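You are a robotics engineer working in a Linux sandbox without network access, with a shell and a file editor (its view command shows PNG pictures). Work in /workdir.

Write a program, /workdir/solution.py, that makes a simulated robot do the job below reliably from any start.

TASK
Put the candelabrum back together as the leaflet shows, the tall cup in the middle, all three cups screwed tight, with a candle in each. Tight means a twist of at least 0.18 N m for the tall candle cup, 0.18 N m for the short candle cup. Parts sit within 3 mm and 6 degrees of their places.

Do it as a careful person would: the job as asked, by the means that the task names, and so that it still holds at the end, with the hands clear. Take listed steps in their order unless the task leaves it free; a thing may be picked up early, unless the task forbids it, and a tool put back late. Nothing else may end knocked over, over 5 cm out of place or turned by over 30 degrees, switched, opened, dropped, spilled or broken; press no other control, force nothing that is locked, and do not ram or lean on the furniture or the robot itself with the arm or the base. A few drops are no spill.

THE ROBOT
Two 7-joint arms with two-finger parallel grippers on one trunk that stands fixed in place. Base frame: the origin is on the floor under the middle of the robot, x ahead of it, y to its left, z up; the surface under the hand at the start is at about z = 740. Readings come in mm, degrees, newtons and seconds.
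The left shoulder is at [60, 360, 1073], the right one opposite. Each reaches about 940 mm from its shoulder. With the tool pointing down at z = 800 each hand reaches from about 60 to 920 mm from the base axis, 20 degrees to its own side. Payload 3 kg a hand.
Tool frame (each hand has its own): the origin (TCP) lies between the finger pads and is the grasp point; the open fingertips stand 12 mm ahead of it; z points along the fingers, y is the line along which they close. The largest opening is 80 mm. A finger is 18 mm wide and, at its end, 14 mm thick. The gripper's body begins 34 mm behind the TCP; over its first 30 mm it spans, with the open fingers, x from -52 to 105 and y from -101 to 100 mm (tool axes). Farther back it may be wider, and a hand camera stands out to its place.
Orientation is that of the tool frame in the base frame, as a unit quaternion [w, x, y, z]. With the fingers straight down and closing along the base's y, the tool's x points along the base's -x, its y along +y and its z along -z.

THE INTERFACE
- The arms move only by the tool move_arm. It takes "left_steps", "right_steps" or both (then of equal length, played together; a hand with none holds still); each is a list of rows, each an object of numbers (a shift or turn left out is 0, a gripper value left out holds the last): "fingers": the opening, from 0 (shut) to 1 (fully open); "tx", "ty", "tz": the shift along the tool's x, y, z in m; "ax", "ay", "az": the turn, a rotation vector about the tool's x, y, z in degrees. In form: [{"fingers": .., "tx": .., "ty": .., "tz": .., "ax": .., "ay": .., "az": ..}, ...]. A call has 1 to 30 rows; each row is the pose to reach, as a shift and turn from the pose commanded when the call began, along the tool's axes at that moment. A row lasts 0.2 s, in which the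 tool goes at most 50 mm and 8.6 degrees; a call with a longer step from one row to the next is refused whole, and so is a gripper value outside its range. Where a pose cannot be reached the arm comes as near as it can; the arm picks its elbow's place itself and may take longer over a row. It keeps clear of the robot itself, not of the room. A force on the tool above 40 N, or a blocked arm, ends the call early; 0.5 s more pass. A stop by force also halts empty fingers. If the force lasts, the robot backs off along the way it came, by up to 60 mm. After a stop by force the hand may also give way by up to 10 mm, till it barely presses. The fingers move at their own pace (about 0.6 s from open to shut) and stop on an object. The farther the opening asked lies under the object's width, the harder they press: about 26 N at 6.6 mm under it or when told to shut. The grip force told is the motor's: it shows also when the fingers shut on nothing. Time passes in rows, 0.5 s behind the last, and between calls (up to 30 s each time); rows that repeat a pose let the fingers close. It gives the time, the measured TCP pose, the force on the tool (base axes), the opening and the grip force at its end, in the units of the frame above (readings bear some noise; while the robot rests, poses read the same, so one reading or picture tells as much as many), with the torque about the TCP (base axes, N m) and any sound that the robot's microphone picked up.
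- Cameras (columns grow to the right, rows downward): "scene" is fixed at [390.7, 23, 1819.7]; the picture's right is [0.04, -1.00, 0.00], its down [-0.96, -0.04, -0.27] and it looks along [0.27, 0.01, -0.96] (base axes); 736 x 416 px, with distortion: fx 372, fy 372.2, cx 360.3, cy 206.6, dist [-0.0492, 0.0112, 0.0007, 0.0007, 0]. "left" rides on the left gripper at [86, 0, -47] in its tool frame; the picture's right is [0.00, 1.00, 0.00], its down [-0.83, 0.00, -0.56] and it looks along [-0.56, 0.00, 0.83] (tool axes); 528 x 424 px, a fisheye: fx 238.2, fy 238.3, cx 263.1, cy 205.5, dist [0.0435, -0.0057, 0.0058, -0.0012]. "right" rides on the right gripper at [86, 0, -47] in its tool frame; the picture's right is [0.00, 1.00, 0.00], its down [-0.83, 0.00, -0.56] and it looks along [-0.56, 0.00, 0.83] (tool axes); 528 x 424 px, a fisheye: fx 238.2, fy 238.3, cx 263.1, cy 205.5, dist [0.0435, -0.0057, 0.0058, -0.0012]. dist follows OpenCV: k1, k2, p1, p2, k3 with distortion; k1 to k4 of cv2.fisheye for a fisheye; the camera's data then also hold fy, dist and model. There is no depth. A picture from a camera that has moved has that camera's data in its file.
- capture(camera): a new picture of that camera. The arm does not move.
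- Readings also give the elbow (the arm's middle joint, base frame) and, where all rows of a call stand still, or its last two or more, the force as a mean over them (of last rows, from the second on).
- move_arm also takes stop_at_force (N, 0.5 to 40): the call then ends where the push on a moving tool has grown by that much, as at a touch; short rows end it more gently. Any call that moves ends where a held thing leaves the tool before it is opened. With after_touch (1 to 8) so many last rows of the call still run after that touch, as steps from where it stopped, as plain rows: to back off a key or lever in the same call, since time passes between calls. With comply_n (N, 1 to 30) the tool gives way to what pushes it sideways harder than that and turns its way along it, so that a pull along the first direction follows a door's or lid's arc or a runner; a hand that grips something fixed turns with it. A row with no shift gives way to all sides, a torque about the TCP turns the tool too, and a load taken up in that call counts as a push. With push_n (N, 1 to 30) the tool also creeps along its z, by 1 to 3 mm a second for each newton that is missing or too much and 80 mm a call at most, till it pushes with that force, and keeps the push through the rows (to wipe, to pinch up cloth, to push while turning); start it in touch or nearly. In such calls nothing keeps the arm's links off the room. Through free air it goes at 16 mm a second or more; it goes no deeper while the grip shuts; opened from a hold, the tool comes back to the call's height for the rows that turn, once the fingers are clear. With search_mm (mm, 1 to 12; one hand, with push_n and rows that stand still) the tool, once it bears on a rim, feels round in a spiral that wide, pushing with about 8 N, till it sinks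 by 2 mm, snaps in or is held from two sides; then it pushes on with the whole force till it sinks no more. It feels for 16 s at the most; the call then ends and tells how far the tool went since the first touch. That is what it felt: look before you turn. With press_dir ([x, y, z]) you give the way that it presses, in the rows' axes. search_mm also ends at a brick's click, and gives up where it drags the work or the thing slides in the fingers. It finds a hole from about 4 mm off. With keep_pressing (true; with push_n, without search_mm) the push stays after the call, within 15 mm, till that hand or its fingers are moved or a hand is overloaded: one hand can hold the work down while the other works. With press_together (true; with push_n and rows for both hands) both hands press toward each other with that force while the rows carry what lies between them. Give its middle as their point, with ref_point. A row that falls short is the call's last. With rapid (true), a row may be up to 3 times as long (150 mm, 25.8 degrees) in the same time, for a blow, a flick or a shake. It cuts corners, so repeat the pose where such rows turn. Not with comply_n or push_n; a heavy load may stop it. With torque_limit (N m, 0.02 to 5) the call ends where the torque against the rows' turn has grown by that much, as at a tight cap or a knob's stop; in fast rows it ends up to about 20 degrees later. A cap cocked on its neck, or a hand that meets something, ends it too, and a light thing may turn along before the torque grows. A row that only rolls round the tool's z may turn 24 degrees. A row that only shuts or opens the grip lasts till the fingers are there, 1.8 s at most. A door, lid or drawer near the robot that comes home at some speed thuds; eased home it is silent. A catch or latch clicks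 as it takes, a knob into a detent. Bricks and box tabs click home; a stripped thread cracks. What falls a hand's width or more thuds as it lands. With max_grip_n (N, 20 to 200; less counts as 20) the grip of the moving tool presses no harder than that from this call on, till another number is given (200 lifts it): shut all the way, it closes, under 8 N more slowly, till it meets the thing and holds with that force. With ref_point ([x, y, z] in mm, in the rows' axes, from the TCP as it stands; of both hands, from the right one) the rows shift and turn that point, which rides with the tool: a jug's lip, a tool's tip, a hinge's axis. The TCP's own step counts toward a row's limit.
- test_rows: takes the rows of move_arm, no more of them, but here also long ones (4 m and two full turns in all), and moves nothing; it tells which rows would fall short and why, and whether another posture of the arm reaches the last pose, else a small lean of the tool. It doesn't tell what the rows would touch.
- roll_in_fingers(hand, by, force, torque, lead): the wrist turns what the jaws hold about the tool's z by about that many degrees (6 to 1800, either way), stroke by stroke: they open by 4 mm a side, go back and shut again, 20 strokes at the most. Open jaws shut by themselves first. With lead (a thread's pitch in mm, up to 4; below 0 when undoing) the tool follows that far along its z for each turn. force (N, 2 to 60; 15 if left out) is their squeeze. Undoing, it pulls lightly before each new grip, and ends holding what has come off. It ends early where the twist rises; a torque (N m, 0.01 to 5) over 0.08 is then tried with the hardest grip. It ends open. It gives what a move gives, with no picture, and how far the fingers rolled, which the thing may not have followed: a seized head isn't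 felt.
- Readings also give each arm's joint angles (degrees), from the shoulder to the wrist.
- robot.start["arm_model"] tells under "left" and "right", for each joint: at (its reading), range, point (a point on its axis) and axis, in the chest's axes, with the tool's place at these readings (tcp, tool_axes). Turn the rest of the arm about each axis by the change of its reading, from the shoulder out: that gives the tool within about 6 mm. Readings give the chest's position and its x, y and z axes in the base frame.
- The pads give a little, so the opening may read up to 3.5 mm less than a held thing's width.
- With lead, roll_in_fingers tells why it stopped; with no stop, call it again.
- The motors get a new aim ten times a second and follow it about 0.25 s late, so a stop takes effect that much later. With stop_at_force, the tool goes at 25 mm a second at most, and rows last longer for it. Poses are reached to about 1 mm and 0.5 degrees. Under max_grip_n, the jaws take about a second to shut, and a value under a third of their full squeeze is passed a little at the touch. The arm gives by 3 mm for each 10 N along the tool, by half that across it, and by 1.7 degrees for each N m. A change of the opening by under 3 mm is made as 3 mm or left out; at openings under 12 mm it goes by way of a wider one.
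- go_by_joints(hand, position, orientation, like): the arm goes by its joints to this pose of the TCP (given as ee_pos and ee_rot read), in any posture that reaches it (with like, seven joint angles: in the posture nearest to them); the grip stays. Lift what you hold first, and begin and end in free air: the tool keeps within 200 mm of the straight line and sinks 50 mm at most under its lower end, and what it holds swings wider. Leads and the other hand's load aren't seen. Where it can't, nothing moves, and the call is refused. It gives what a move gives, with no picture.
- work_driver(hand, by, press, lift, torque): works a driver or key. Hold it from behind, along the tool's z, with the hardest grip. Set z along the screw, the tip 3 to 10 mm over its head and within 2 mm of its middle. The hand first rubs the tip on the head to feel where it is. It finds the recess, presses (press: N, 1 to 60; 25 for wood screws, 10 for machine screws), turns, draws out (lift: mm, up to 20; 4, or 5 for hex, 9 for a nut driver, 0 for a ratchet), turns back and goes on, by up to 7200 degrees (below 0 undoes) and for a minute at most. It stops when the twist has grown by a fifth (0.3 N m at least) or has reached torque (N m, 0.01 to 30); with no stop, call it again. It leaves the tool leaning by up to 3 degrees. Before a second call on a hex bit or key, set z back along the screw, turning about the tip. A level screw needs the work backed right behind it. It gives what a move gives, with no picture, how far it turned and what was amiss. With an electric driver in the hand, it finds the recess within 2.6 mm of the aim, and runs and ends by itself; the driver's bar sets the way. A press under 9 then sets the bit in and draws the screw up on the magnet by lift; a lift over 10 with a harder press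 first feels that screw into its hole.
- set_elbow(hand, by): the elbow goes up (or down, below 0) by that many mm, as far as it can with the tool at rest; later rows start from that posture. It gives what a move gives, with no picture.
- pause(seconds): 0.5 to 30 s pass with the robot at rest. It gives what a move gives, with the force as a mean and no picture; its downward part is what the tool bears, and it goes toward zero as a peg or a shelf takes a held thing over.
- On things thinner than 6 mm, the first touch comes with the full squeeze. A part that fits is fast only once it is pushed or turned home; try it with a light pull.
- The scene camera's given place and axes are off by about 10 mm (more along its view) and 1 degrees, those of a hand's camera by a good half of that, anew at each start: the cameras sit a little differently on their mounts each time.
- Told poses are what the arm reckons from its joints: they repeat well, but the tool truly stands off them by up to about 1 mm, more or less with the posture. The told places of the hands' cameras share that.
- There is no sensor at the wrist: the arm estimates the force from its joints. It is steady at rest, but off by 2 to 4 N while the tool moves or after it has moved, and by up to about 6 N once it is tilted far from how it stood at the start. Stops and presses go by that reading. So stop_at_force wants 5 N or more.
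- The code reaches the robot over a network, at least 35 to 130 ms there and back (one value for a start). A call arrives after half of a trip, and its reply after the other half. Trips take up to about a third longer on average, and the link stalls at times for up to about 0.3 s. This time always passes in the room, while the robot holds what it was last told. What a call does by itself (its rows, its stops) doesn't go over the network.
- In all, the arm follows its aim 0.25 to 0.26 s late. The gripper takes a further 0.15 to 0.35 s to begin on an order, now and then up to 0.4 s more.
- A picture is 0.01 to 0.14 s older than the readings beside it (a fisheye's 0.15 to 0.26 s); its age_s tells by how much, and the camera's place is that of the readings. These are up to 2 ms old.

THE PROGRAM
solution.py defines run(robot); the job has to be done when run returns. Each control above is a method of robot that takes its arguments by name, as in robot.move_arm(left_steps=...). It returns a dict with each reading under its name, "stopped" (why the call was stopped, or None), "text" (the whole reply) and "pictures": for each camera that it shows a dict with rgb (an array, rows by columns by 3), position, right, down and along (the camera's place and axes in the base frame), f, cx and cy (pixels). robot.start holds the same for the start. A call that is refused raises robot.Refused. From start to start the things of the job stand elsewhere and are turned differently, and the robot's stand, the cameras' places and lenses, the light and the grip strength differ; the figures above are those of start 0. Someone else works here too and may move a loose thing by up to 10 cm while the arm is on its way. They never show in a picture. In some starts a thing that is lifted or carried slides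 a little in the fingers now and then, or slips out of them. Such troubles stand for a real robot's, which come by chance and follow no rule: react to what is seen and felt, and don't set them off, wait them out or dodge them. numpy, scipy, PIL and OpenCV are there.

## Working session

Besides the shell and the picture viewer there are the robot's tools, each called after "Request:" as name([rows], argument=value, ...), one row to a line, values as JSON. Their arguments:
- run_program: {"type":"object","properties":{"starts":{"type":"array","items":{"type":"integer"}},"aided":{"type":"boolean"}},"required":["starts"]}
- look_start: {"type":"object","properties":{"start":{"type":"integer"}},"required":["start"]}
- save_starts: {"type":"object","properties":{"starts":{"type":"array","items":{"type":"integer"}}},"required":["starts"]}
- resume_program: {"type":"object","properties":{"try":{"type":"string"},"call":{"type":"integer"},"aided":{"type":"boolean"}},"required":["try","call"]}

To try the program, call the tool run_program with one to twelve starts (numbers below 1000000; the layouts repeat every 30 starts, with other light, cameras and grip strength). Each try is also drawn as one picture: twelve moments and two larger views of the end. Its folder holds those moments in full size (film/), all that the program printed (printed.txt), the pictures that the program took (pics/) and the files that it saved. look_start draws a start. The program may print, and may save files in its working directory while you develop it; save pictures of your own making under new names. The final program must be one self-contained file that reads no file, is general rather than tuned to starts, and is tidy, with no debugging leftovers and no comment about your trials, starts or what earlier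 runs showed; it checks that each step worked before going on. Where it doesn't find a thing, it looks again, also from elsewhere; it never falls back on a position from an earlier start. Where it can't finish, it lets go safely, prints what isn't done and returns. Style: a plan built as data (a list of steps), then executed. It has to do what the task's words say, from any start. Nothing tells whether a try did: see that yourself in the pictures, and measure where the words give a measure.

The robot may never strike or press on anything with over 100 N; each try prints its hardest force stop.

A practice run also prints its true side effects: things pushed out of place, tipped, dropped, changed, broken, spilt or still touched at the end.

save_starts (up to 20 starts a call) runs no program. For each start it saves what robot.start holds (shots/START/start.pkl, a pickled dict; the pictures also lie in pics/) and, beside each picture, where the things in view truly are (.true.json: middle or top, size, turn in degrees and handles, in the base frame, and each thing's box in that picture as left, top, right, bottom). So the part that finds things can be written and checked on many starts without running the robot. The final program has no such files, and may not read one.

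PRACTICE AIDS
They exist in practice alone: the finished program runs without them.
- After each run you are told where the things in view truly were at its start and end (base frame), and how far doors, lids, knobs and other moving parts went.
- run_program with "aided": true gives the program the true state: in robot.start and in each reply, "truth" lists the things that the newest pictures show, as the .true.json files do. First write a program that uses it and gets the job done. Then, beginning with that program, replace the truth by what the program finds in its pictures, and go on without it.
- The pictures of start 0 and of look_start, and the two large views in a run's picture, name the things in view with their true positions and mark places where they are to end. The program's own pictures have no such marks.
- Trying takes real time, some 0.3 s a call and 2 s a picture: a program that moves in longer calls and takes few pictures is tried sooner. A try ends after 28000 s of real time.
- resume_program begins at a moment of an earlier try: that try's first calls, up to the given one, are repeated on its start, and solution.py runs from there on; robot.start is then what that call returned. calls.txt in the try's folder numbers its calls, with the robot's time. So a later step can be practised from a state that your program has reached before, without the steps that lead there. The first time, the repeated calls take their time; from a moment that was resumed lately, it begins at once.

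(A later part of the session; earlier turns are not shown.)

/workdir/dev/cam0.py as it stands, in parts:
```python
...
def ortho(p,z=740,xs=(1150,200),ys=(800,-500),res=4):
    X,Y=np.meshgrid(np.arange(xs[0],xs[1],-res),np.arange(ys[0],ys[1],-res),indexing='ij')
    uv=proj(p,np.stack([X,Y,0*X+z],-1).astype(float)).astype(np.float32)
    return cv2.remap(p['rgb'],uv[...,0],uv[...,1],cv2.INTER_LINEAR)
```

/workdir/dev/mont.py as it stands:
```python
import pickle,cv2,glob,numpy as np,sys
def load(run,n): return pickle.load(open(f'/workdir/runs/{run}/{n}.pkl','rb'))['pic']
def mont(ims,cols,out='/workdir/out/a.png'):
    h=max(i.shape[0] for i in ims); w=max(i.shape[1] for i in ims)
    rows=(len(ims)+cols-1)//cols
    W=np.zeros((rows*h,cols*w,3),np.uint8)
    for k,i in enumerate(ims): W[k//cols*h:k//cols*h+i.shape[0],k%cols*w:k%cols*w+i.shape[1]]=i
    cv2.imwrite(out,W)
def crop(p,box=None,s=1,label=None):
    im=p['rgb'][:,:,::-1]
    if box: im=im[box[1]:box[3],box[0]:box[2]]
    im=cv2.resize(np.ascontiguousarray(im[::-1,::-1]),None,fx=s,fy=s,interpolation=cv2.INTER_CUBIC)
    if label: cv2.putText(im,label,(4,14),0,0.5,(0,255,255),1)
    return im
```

```bash
cd /workdir; grep -h -E "wall|real" runs/0{09,1?,2?}_*/printed.txt; cat runs/009*/printed.txt
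```

```text
wall 09:52:22
real 69.47853827476501 09:53:32
wall 09:51:23
real 68.88807678222656 09:52:32
wall 09:52:07
real 74.12127947807312 09:53:21
wall 09:50:28
real 84.22813701629639 09:51:52
wall 09:50:28
real 75.67374587059021 09:51:43
wall 09:51:26
real 75.74663710594177 09:52:42
wall 09:50:28
real 80.125736951828 09:51:48
wall 09:51:21
real 77.73469829559326 09:52:39
wall 09:51:30
real 76.06278038024902 09:52:46
wall 09:50:28
real 75.27219772338867 09:51:43
wall 09:52:16
real 69.29705214500427 09:53:25
wall 09:52:19
real 66.42933106422424 09:53:25
wall 09:52:22
0 [-0.8 -0.3  0.3] [17.7, -8.0, 8.1, 131.7, 9.8, 74.4, 21.4] None
1 [-0.1  0.   0.1] [19.9, 2.2, 10.5, 120.7, -12.7, 67.5, -43.9] None
2 [-0.1 -0.2  0.2] [13.6, 29.9, 6.2, 81.8, -12.3, 73.8, -57.1] None
3 [-0.4  0.2 -0.3] [20.1, 32.0, -1.5, 77.3, 3.9, 80.2, 17.9] None
4 [-0.1  0.4 -0.2] [27.4, 14.6, -5.8, 106.2, 18.9, 60.1, 82.5] None
5 [ 0.   0.3 -0.5] [15.5, -41.4, -22.1, 149.6, -15.1, 70.0, 3.8] None
6 [-0.3  0.   0.1] [-2.1, -14.1, 2.0, 137.9, 0.6, 76.2, -0.6] None
7 [-0.6 -0.2  0.3] [8.6, -12.5, 4.0, 138.6, -15.4, 59.4, -64.2] None
8 [0.  0.3 0.1] [4.7, 23.0, 1.4, 92.8, -11.3, 66.8, -74.4] None
9 [-0.1  0.   0.2] [5.5, 28.3, -9.1, 83.4, 3.8, 78.4, -4.0] None
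10 [-0.6 -0.2 -0.1] [15.3, 27.4, -15.7, 87.3, 18.3, 69.0, 74.2] None
11 [ 0.8 -0.4  0.2] [20.0, -10.1, -13.2, 136.6, 15.4, 55.1, 78.2] None
12 [ 0.5 -0.5 -0.1] [24.6, 22.3, -9.2, 92.7, 6.4, 75.2, 13.5] None
real 69.47853827476501 09:53:32
wall 09:51:23
0 [-0.3 -0.2 -0.1] [18.0, -7.8, 7.8, 131.5, 9.7, 74.6, 21.3] None
1 [-0.1  0.1  0.5] [20.3, 2.3, 10.2, 120.5, -12.8, 67.8, -43.6] None
2 [ 0.  -0.4  0.7] [13.9, 30.2, 5.8, 81.1, -12.1, 74.5, -57.0] None
3 [-0.3  0.2  0. ] [20.3, 32.1, -1.8, 77.1, 4.0, 80.4, 17.8] None
4 [0.2 0.1 0. ] [27.5, 14.6, -6.0, 106.3, 19.4, 60.0, 81.9] None
5 [ 0.2  0.6 -0.4] [16.7, -41.7, -23.1, 149.5, -15.9, 70.2, 4.4] None
6 [-0.4  0.4  0.5] [-1.6, -14.0, 1.6, 137.8, 0.2, 76.4, -0.3] None
7 [-0.3 -0.2  0. ] [9.0, -12.3, 3.7, 138.4, -16.0, 59.6, -63.6] None
8 [-0.2  0.4 -1.2] [5.1, 22.8, 1.0, 93.3, -11.0, 66.3, -74.1] None
9 [-0.7 -0.2  0.1] [5.8, 28.2, -9.4, 83.6, 4.0, 78.3, -3.9] None
10 [-0.1  0.6 -0.3] [15.5, 27.5, -16.1, 87.2, 18.5, 69.0, 74.1] None
11 [-0.4 -0.2 -1.3] [20.5, -10.4, -13.6, 137.1, 15.1, 54.6, 78.3] None
12 [-0.2  1.  -0.5] [25.3, 22.0, -10.2, 93.3, 6.7, 74.8, 13.0] None
real 68.88807678222656 09:52:32
wall 09:52:07
0 [ 0.1  0.5 -0.7] [20.4, -7.8, 5.3, 131.6, 9.8, 74.4, 21.3] None
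1 [-0.2  0.2  0.3] [22.6, 2.3, 7.9, 120.6, -12.7, 67.6, -43.5] None
2 [-0.6  0.6  0.9] [15.4, 29.6, 3.9, 82.0, -11.0, 73.5, -57.6] None
3 [-0.2 -0.1  0.2] [21.5, 32.0, -3.6, 77.3, 5.1, 80.3, 17.0] None
4 [ 0.6  0.6 -0.5] [29.3, 14.8, -7.9, 106.0, 19.8, 60.3, 81.8] None
5 [-0.2  0.2 -0.9] [18.9, -42.0, -24.8, 149.3, -17.2, 70.9, 5.7] None
6 [-0.8 -0.2 -0.2] [-1.7, -14.3, 1.7, 138.2, 0.3, 75.9, -0.2] None
7 [0.  0.4 0. ] [8.9, -12.4, 3.7, 138.4, -16.0, 59.5, -63.7] None
8 [-0.4  0.7  1.3] [5.0, 22.9, 1.0, 92.9, -11.0, 66.8, -74.4] None
9 [-0.1  0.6  0.5] [5.7, 28.4, -9.4, 83.3, 4.0, 78.6, -4.1] None
10 [0.3 0.6 0.1] [15.5, 27.6, -16.1, 87.0, 18.3, 69.2, 74.2] None
11 [ 1.2 -0.4 -0.2] [20.4, -10.0, -13.6, 136.4, 15.3, 55.1, 78.3] None
12 [ 1.2  0.4 -0.6] [24.9, 22.2, -9.7, 93.0, 6.6, 74.8, 13.5] None
real 74.12127947807312 09:53:21
wall 09:50:28
0 [-0.6  0.   0.2] [15.2, -8.1, 10.6, 131.7, 10.0, 74.4, 21.5] None
1 [-0.1  0.7 -0.2] [17.7, 2.3, 12.8, 120.7, -13.0, 67.5, -43.6] None
2 [0.1 0.3 0.1] [12.0, 30.1, 8.3, 81.6, -13.3, 74.0, -56.5] None
3 [ 0.5  0.3 -0.5] [18.6, 32.3, 0.4, 76.8, 3.0, 80.6, 18.3] None
4 [ 0.4  0.4 -0.8] [25.6, 14.7, -3.9, 106.1, 18.4, 59.9, 82.9] None
5 [ 0.3  0.9 -0.9] [13.5, -40.8, -20.4, 149.6, -13.8, 69.8, 2.6] None
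6 [-0.9 -0.5 -0.2] [1.1, -14.2, -1.0, 138.0, -0.3, 76.2, 0.4] None
7 [-0.2  0.2 -0.2] [11.5, -12.3, 1.1, 138.3, -16.2, 59.8, -63.6] None
8 [ 0.1 -0.2  0.7] [7.1, 23.1, -1.4, 92.6, -10.0, 66.9, -74.9] None
9 [-0.4 -0.1 -0.2] [7.4, 28.5, -11.6, 83.5, 5.3, 78.6, -4.6] None
10 [ 0.1  0.4 -0.1] [17.2, 27.7, -18.2, 87.3, 19.5, 69.1, 73.4] None
11 [ 0.4 -0.4 -0.4] [22.7, -10.2, -15.8, 136.6, 14.9, 55.0, 78.4] None
12 [ 0.1  0.1 -0.8] [27.4, 22.4, -12.6, 92.9, 7.7, 75.1, 12.6] None
real 84.22813701629639 09:51:52
wall 09:50:28
0 [ 0.6 -0.3 -0.1] [17.4, -7.7, 8.2, 131.3, 9.9, 74.6, 21.4] None
1 [-0.2 -0.2  0.5] [19.8, 2.1, 10.6, 120.8, -12.7, 67.3, -44.0] None
2 [0.5 0.3 1.3] [13.6, 30.2, 6.3, 81.1, -12.4, 74.4, -57.1] None
3 [-0.1  0.7 -0.3] [20.0, 32.3, -1.4, 76.9, 3.8, 80.6, 17.8] None
4 [ 0.3 -0.6 -0.2] [27.1, 14.6, -5.7, 106.2, 19.3, 60.1, 82.0] None
5 [ 0.6  0.2 -0.7] [15.5, -41.3, -22.1, 149.6, -15.2, 70.0, 3.7] None
6 [ 0.1 -0.5  0.7] [0.3, -14.0, -0.2, 137.7, -0.2, 76.5, 0.3] None
7 [ 0.6 -0.5 -0.2] [10.8, -12.1, 1.9, 138.1, -16.1, 60.0, -63.7] None
8 [-0.2  0.2  0.2] [6.6, 23.0, -0.7, 93.0, -10.6, 66.6, -74.4] None
9 [ 0.1 -0.6  0.2] [7.0, 28.4, -10.9, 83.4, 4.7, 78.5, -4.5] None
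10 [-0.5  0.1 -0.4] [16.8, 27.6, -17.6, 87.3, 19.0, 69.1, 73.7] None
11 [-0.8  0.2 -0.3] [22.0, -10.5, -15.1, 137.0, 15.0, 54.8, 78.0] None
12 [-0.6  0.3 -0.5] [26.9, 22.2, -11.9, 93.1, 7.3, 75.0, 13.0] None
real 75.67374587059021 09:51:43
wall 09:51:26
0 [-0.7 -0.6 -0.2] [21.8, -8.0, 3.9, 131.9, 9.7, 74.2, 21.4] None
1 [-0.5  0.3 -0.1] [23.9, 2.2, 6.5, 120.7, -12.6, 67.6, -43.6] None
2 [0.2 0.1 0.7] [16.4, 29.9, 2.6, 81.5, -10.5, 73.9, -58.0] None
3 [-0.3  0.   0.4] [22.5, 31.9, -4.8, 77.6, 5.7, 80.1, 16.8] None
4 [-0.4 -0.1 -0.2] [32.7, 14.8, -11.5, 106.2, 20.8, 60.4, 80.9] None
5 [-0.3  0.6 -0.1] [19.5, -42.5, -25.4, 149.4, -17.6, 71.0, 5.9] None
6 [-0.2  0.2  0.3] [1.2, -14.2, -1.2, 138.0, -0.2, 76.1, 0.3] None
7 [0.  0.4 0. ] [11.6, -12.2, 1.1, 138.2, -16.5, 59.9, -63.5] None
8 [-0.1  0.2 -0.5] [7.1, 23.1, -1.4, 92.8, -9.9, 66.6, -75.1] None
9 [-0.2  0.1 -0.3] [7.6, 28.7, -11.8, 83.1, 5.1, 78.9, -4.6] None
10 [ 0.4  0.2 -0.3] [17.3, 27.8, -18.4, 87.0, 19.5, 69.3, 73.4] None
11 [ 1.1  0.2 -0.4] [22.8, -10.1, -16.0, 136.4, 14.7, 55.1, 78.6] None
12 [ 0.2 -0.3 -0.5] [27.3, 22.5, -12.5, 92.8, 7.7, 75.3, 12.5] None
real 75.74663710594177 09:52:42
wall 09:50:28
0 [-0.4  0.2  0.6] [16.7, -7.8, 8.9, 131.4, 10.0, 74.7, 20.9] None
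1 [-0.2  0.4  0.2] [19.1, 2.3, 11.3, 120.6, -12.6, 67.6, -43.7] None
2 [ 0.4 -0.6 -0.2] [13.0, 30.2, 6.9, 81.2, -12.7, 74.3, -56.9] None
3 [-0.3 -0.4  0.7] [19.5, 31.6, -0.8, 77.8, 3.7, 79.7, 17.9] None
4 [0.7 0.1 0.1] [26.7, 14.7, -5.1, 105.9, 18.9, 60.4, 82.4] None
5 [-0.3  0.6 -0.4] [14.7, -41.0, -21.3, 149.5, -14.6, 70.2, 3.3] None
6 [-0.8 -0.1 -0.4] [-1.6, -14.2, 1.7, 138.1, 0.1, 76.0, -0.3] None
7 [ 0.4 -0.3 -0.2] [8.9, -12.2, 3.7, 138.2, -15.7, 59.6, -63.9] None
8 [ 0.1  0.7 -0.8] [5.0, 23.0, 1.1, 93.0, -11.1, 66.6, -74.3] None
9 [ 0.1  0.6 -0.5] [5.7, 28.3, -9.4, 83.5, 4.1, 78.4, -3.7] None
10 [-0.2  1.2  0.1] [15.4, 27.4, -16.1, 87.3, 18.5, 69.0, 74.1] None
11 [1.2 0.4 0. ] [20.4, -10.0, -13.7, 136.5, 15.5, 55.2, 77.9] None
12 [ 0.6  1.3 -0.3] [25.3, 22.0, -10.3, 93.3, 6.9, 74.6, 13.2] None
real 80.125736951828 09:51:48
wall 09:51:21
0 [ 0.  -0.3  0.1] [17.6, -7.9, 8.1, 131.5, 9.9, 74.6, 21.4] None
1 [-0.5  0.   0.6] [20.0, 2.1, 10.5, 120.9, -12.8, 67.4, -43.6] None
2 [ 0.1 -0.7  0.4] [13.6, 30.1, 6.1, 81.4, -12.3, 74.2, -57.1] None
3 [-0.4  0.4 -0.2] [20.1, 32.0, -1.6, 77.2, 3.8, 80.3, 17.8] None
4 [ 0.2 -0.7  0. ] [27.4, 14.6, -5.9, 106.1, 18.8, 60.3, 82.4] None
5 [-0.2  0.1 -0.2] [16.3, -41.7, -22.8, 149.6, -15.6, 70.2, 4.3] None
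6 [-0.3 -0.1 -0.3] [-1.1, -14.2, 1.1, 138.0, 0.1, 76.0, -0.2] None
7 [-0.6  0.  -0.3] [9.5, -12.4, 3.2, 138.5, -16.1, 59.4, -63.5] None
8 [0.6 0.4 0.5] [5.6, 23.0, 0.4, 92.8, -10.9, 66.7, -74.4] None
9 [-0.7  0.3  0.3] [6.2, 28.3, -10.0, 83.6, 4.1, 78.4, -4.0] None
10 [-0.3 -0.1  0. ] [16.0, 27.3, -16.6, 87.5, 18.6, 68.7, 74.3] None
11 [-0.6  0.3 -0.7] [20.9, -10.5, -14.0, 137.1, 14.9, 54.7, 78.2] None
12 [-0.3  0.2 -0.6] [25.8, 22.2, -10.6, 93.1, 6.7, 74.9, 13.3] None
real 77.73469829559326 09:52:39
wall 09:51:30
0 [0.  0.8 0.1] [21.2, -7.8, 4.5, 131.5, 9.7, 74.4, 21.6] None
1 [0.2 0.2 0.4] [23.3, 2.2, 7.1, 120.6, -12.7, 67.6, -43.9] None
2 [0.  0.2 0.4] [15.9, 30.0, 3.1, 81.4, -10.7, 74.0, -57.8] None
3 [ 0.1  0.3 -0.5] [22.1, 32.2, -4.3, 77.1, 5.3, 80.4, 16.8] None
4 [0.  0.  0.3] [30.0, 14.8, -8.6, 106.0, 19.7, 60.5, 81.9] None
5 [-0.1  1.3 -0.5] [19.3, -42.4, -25.2, 149.4, -17.5, 70.9, 6.0] None
6 [-0.9 -0.4  0.3] [0.7, -14.2, -0.7, 138.0, -0.1, 76.3, 0.0] None
7 [-0.3 -0.3 -0.4] [11.2, -12.2, 1.6, 138.2, -16.4, 60.0, -63.4] None
8 [ 0.   0.1 -0.1] [6.8, 23.1, -1.1, 92.7, -10.1, 66.8, -74.8] None
9 [-0.2  0.5  0. ] [7.3, 28.6, -11.4, 83.2, 4.9, 78.7, -4.3] None
10 [-0.2  0.2 -0.4] [17.0, 27.7, -17.9, 87.2, 19.4, 69.1, 73.6] None
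11 [ 0.7  0.4 -0.3] [22.3, -10.3, -15.5, 136.7, 14.9, 54.8, 78.3] None
12 [-0.3  0.4  0.4] [27.2, 22.0, -12.3, 93.3, 7.6, 74.8, 12.8] None
real 76.06278038024902 09:52:46
wall 09:50:28
0 [-0.2 -0.1  0.5] [17.3, -8.1, 8.5, 131.7, 9.7, 74.3, 21.1] None
1 [ 0.4 -0.1  0.1] [19.6, 2.4, 10.8, 120.4, -12.7, 67.8, -43.9] None
2 [-0.2  0.   0. ] [13.4, 29.8, 6.4, 81.8, -12.5, 73.8, -56.9] None
3 [-0.5  0.3  0.5] [19.9, 31.9, -1.3, 77.3, 3.8, 80.2, 18.0] None
4 [-0.1  0.5 -0.4] [27.1, 14.8, -5.5, 105.9, 18.9, 60.4, 82.1] None
5 [ 0.3  0.6 -0.2] [15.3, -41.3, -22.0, 149.5, -14.8, 70.0, 3.5] None
6 [-0.8  0.3  0.1] [0.8, -14.2, -0.8, 138.0, -0.2, 76.2, 0.2] None
7 [ 0.1  0.5 -0.1] [11.3, -12.2, 1.3, 138.2, -16.1, 59.8, -63.7] None
8 [ 0.2  0.7 -0.2] [6.9, 23.1, -1.1, 92.7, -10.1, 66.8, -74.8] None
9 [0.  0.  0.4] [7.2, 28.6, -11.4, 83.2, 5.0, 78.7, -4.6] None
10 [0.2 0.3 0.5] [17.0, 27.6, -18.0, 87.2, 19.5, 69.1, 73.6] None
11 [ 0.4 -0.1  0.3] [22.4, -10.3, -15.5, 136.6, 14.6, 55.0, 78.7] None
12 [ 0.5  0.6 -0.1] [27.6, 22.5, -13.0, 92.8, 8.0, 75.3, 12.4] None
real 75.27219772338867 09:51:43
wall 09:52:16
0 [-0.2  0.   0.4] [30.1, -7.9, -4.1, 131.6, 8.6, 74.3, 22.5] None
1 [ 0.5 -0.1  0.4] [31.6, 2.3, -1.3, 120.5, -12.2, 67.7, -44.0] None
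2 [-0.1 -0.3  0.5] [23.5, 30.0, -6.7, 81.7, -5.7, 73.4, -60.5] None
3 [ 0.8 -0.5 -0.3] [28.8, 32.9, -13.6, 76.8, 10.3, 81.0, 14.6] None
4 [0.3 0.  0.2] [38.7, 15.1, -18.1, 106.3, 22.6, 60.6, 80.0] None
5 [0.7 0.9 0.5] [26.8, -44.7, -30.9, 148.7, -22.5, 72.9, 10.7] None
6 [-1.   0.2 -0.5] [1.1, -14.1, -1.1, 138.0, -0.3, 76.2, 0.4] None
7 [ 0.4 -0.6 -0.2] [11.6, -12.3, 1.2, 138.4, -16.6, 59.6, -63.4] None
8 [0.1 0.7 0.7] [7.1, 22.9, -1.4, 92.9, -9.9, 66.5, -75.1] None
9 [ 0.1 -0.6 -0.3] [7.5, 28.5, -11.7, 83.4, 5.2, 78.4, -4.6] None
10 [-0.4  0.6 -0.6] [17.2, 27.7, -18.3, 87.2, 19.6, 69.3, 73.3] None
11 [ 0.4 -0.3 -0.8] [22.7, -10.2, -15.8, 136.6, 14.8, 55.0, 78.5] None
12 [ 0.2  0.2 -1. ] [28.1, 22.4, -13.3, 93.1, 7.8, 74.9, 12.3] None
real 69.29705214500427 09:53:25
wall 09:52:19
0 [-0.3 -0.7  0.7] [26.6, -7.8, -0.8, 131.5, 9.0, 74.5, 21.8] None
1 [ 0.1 -0.5  0.1] [28.3, 2.2, 2.0, 120.7, -12.3, 67.5, -43.9] None
2 [0.4 0.  0.5] [19.4, 30.0, -1.4, 81.3, -8.3, 73.8, -59.4] None
3 [-0.1  1.  -0.2] [27.0, 32.3, -10.8, 77.4, 8.9, 80.3, 15.2] None
4 [0.5 0.8 0.1] [36.1, 15.2, -15.3, 105.8, 21.7, 60.9, 80.5] None
5 [-0.5  0.3  0.1] [23.9, -43.8, -28.8, 149.1, -20.6, 72.1, 8.8] None
6 [-0.2 -0.7 -0.1] [-7.9, -14.2, 7.7, 137.9, 1.5, 76.2, -1.3] None
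7 [0.4 0.2 0. ] [3.2, -12.4, 9.3, 138.3, -14.7, 59.3, -64.7] None
8 [0.7 0.  1.1] [0.4, 23.2, 6.5, 92.5, -13.2, 67.2, -72.9] None
9 [ 0.  -0.6  0.3] [1.9, 28.2, -4.4, 83.3, 1.6, 78.5, -2.4] None
10 [0.4 0.4 0.3] [11.7, 27.1, -11.3, 87.2, 15.9, 68.5, 75.6] None
11 [-0.4 -0.3 -0.2] [15.6, -10.1, -9.0, 136.7, 16.6, 55.3, 77.0] None
12 [ 0.1 -0.4  0.2] [18.6, 22.0, -2.2, 92.9, 3.8, 75.0, 15.0] None
real 66.42933106422424 09:53:25grep: runs/01?_*/printed.txt: No such file or directory
grep: runs/02?_*/printed.txt: No such file or directory
```

```bash
cd /workdir; python3 - <<'E'
import sys; sys.path.insert(0,'dev')
from mont import *
mont([crop(load('009_start1',f's{k}'),label=str(k)) for k in (0,1,2,3,4,6,7,8,9,10,11,12)],3)
r='004_start0'; q='005_start0'
L=[(r,'bell0',(199,185,329,295)),(q,'foot_held',(189,250,339,360)),(r,'stem0',(214,190,314,300)),(q,'stem_held',(204,230,324,350)),(r,'ball0',(214,200,314,300)),(r,'tall0',(204,190,334,290)),(r,'short0',(214,190,314,300)),(q,'neck_held',(214,260,314,350)),(r,'collar0',(214,200,314,290)),(r,'pan0',(204,190,324,290)),(r,'candle0',(214,180,314,300)),(r,'armend0',(214,190,374,290))]
mont([crop(load(a,n),b,3.3,n) for a,n,b in L],4,'out/b.png')
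E
```

```text
(no output)
```

View /workdir/out/a.png

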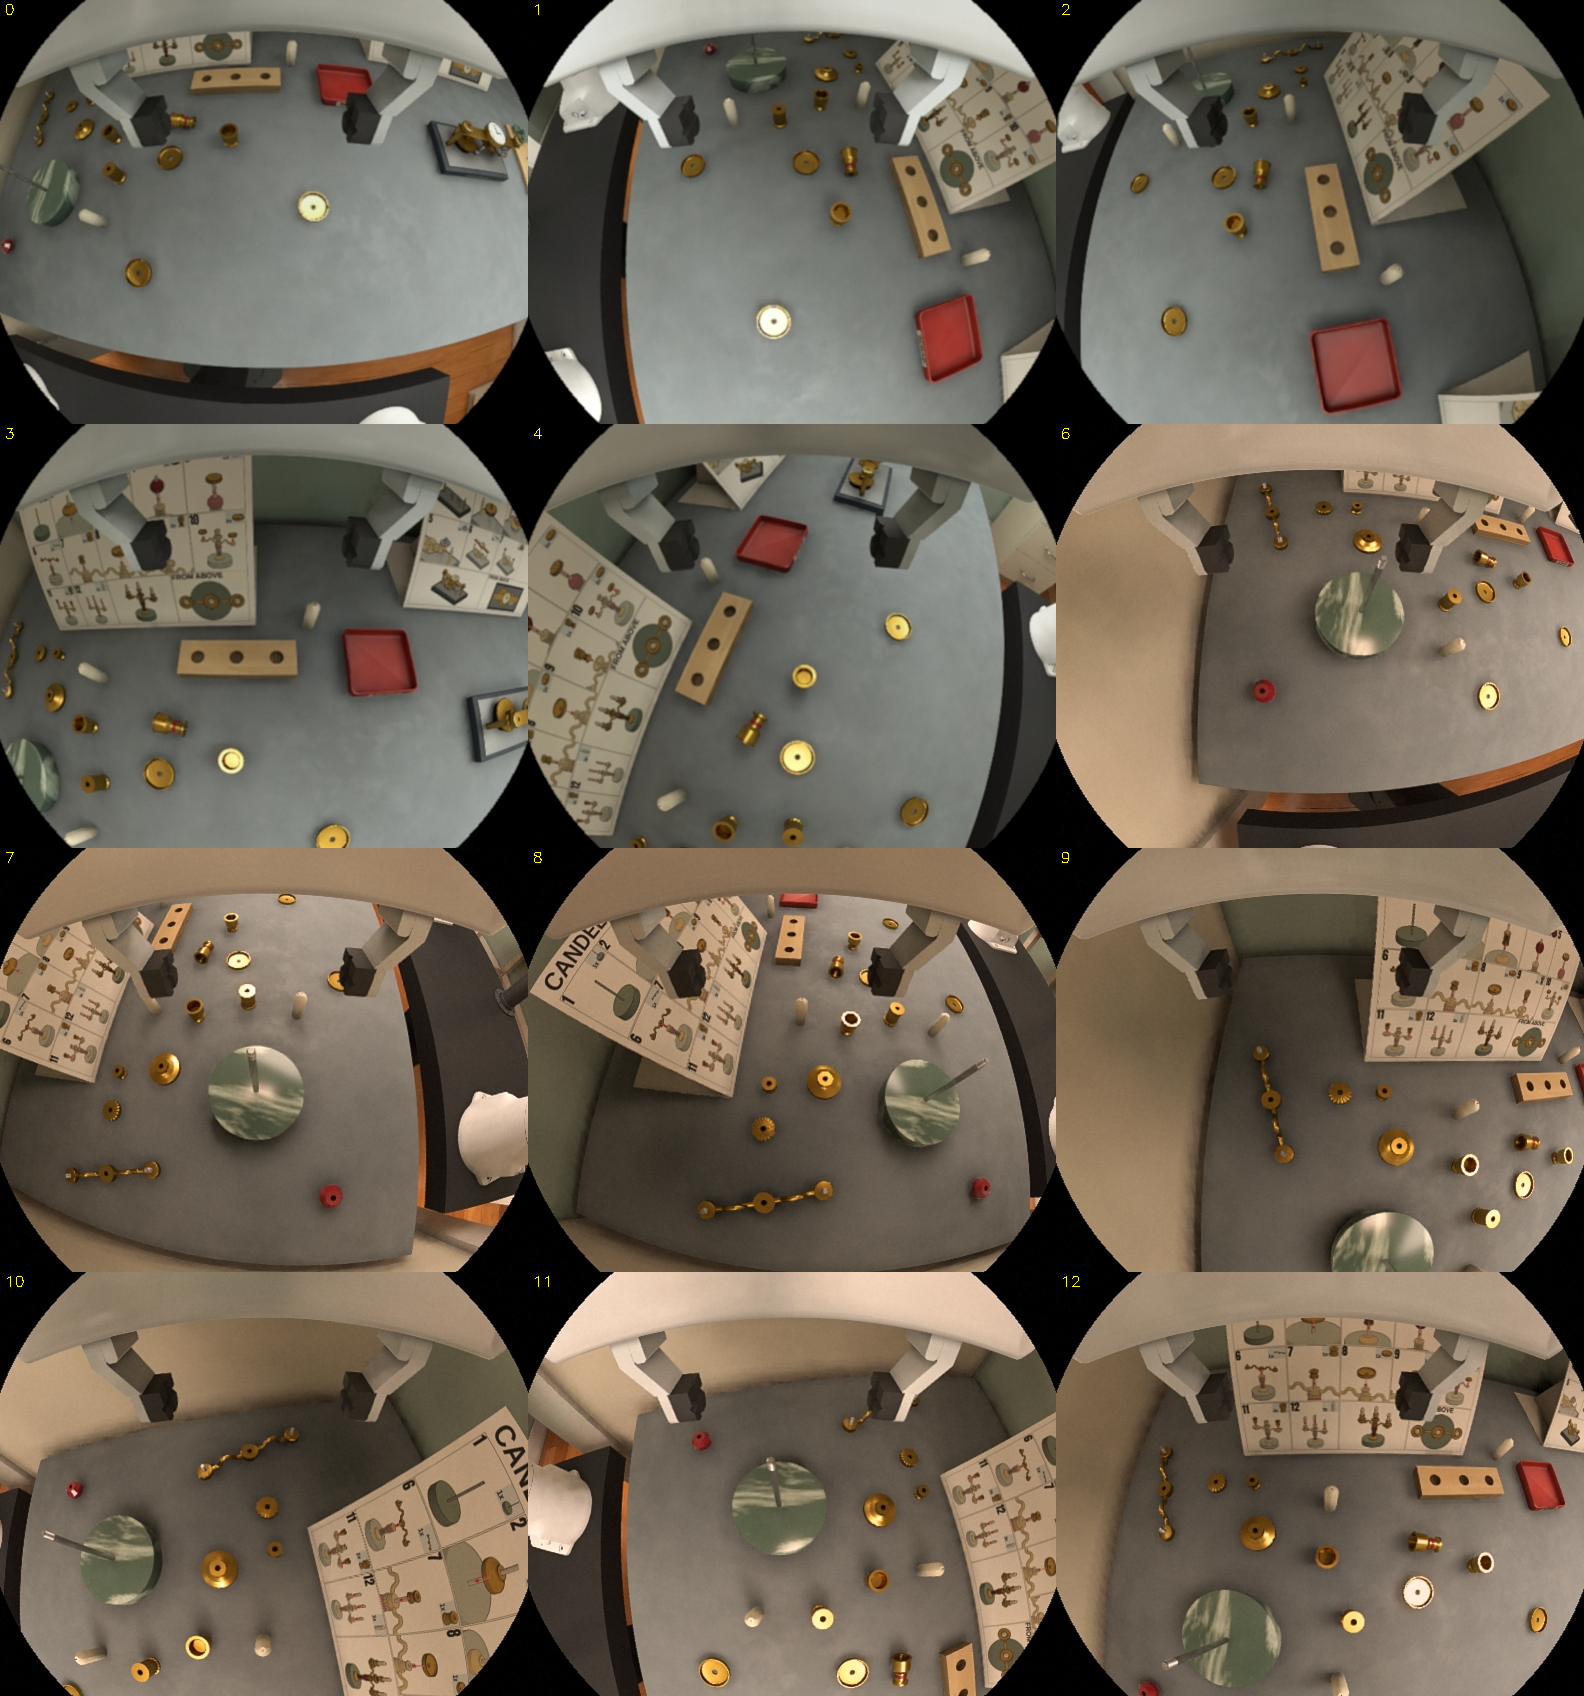

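View /workdir/out/b.png

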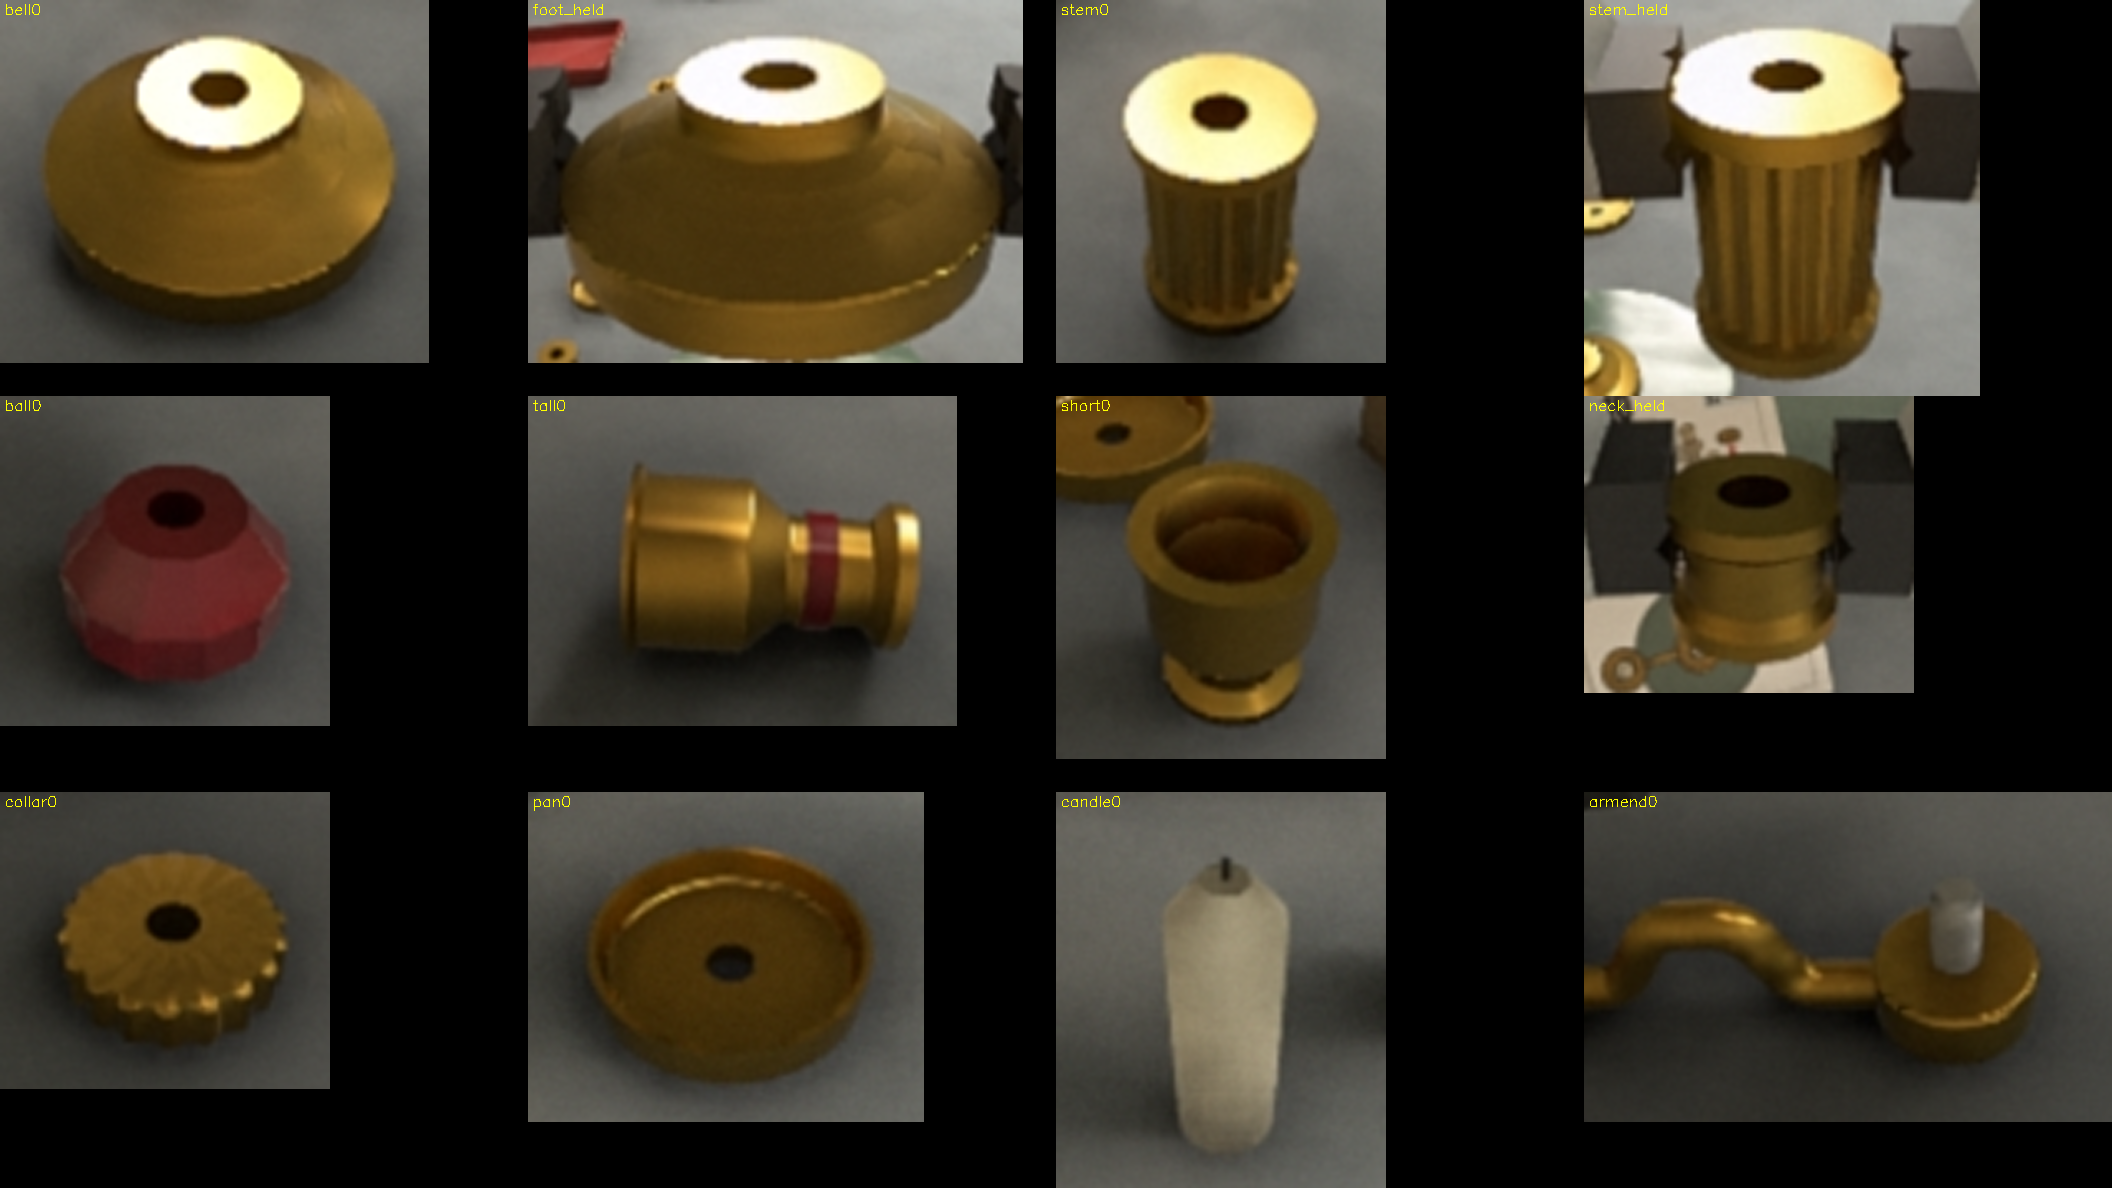

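```bash
cd /workdir; python3 - <<'E'
import sys; sys.path.insert(0,'dev')
from mont import *; from cam0 import *
ims=[]
for st,k in [(1,8),(1,3),(7,9),(15,8),(20,9),(26,3)]:
    p=load(f'009_start{st}',f's{k}')
    o=ortho(p,xs=(820,380),ys=(480,-250),res=6).reshape(-1,3).astype(float); o=o[o.sum(1)>60]
    L=np.log(o+4); med=np.median(L-L.mean(1,keepdims=True),0); print(st,k,np.median(o,0),med.round(2))
    im=np.log(cv2.GaussianBlur(p['rgb'].astype(np.float32),(0,0),1.0)+4)-med
    u=im[...,0]-im[...,2]; v=im[...,1]-(im[...,0]+im[...,2])/2
    f=lambda a,s:cv2.applyColorMap(np.clip(a*s+64,0,255).astype(np.uint8),cv2.COLORMAP_TURBO)[::-1,::-1]
    ims+= [crop(p,None,0.75),cv2.resize(f(u,320),None,fx=.75,fy=.75)]
mont(ims,4)
E
```

```text
1 8 [115. 102.  86.] [ 0.11  0.01 -0.13]
1 3 [90. 92. 80.] [ 0.02  0.03 -0.05]
7 9 [121. 120. 113.] [ 0.    0.01 -0.02]
15 8 [135. 134. 124.] [ 0.01  0.02 -0.03]
20 9 [137. 134. 122.] [ 0.01  0.03 -0.05]
26 3 [109. 113. 106.] [-0.01  0.03 -0.02]
```

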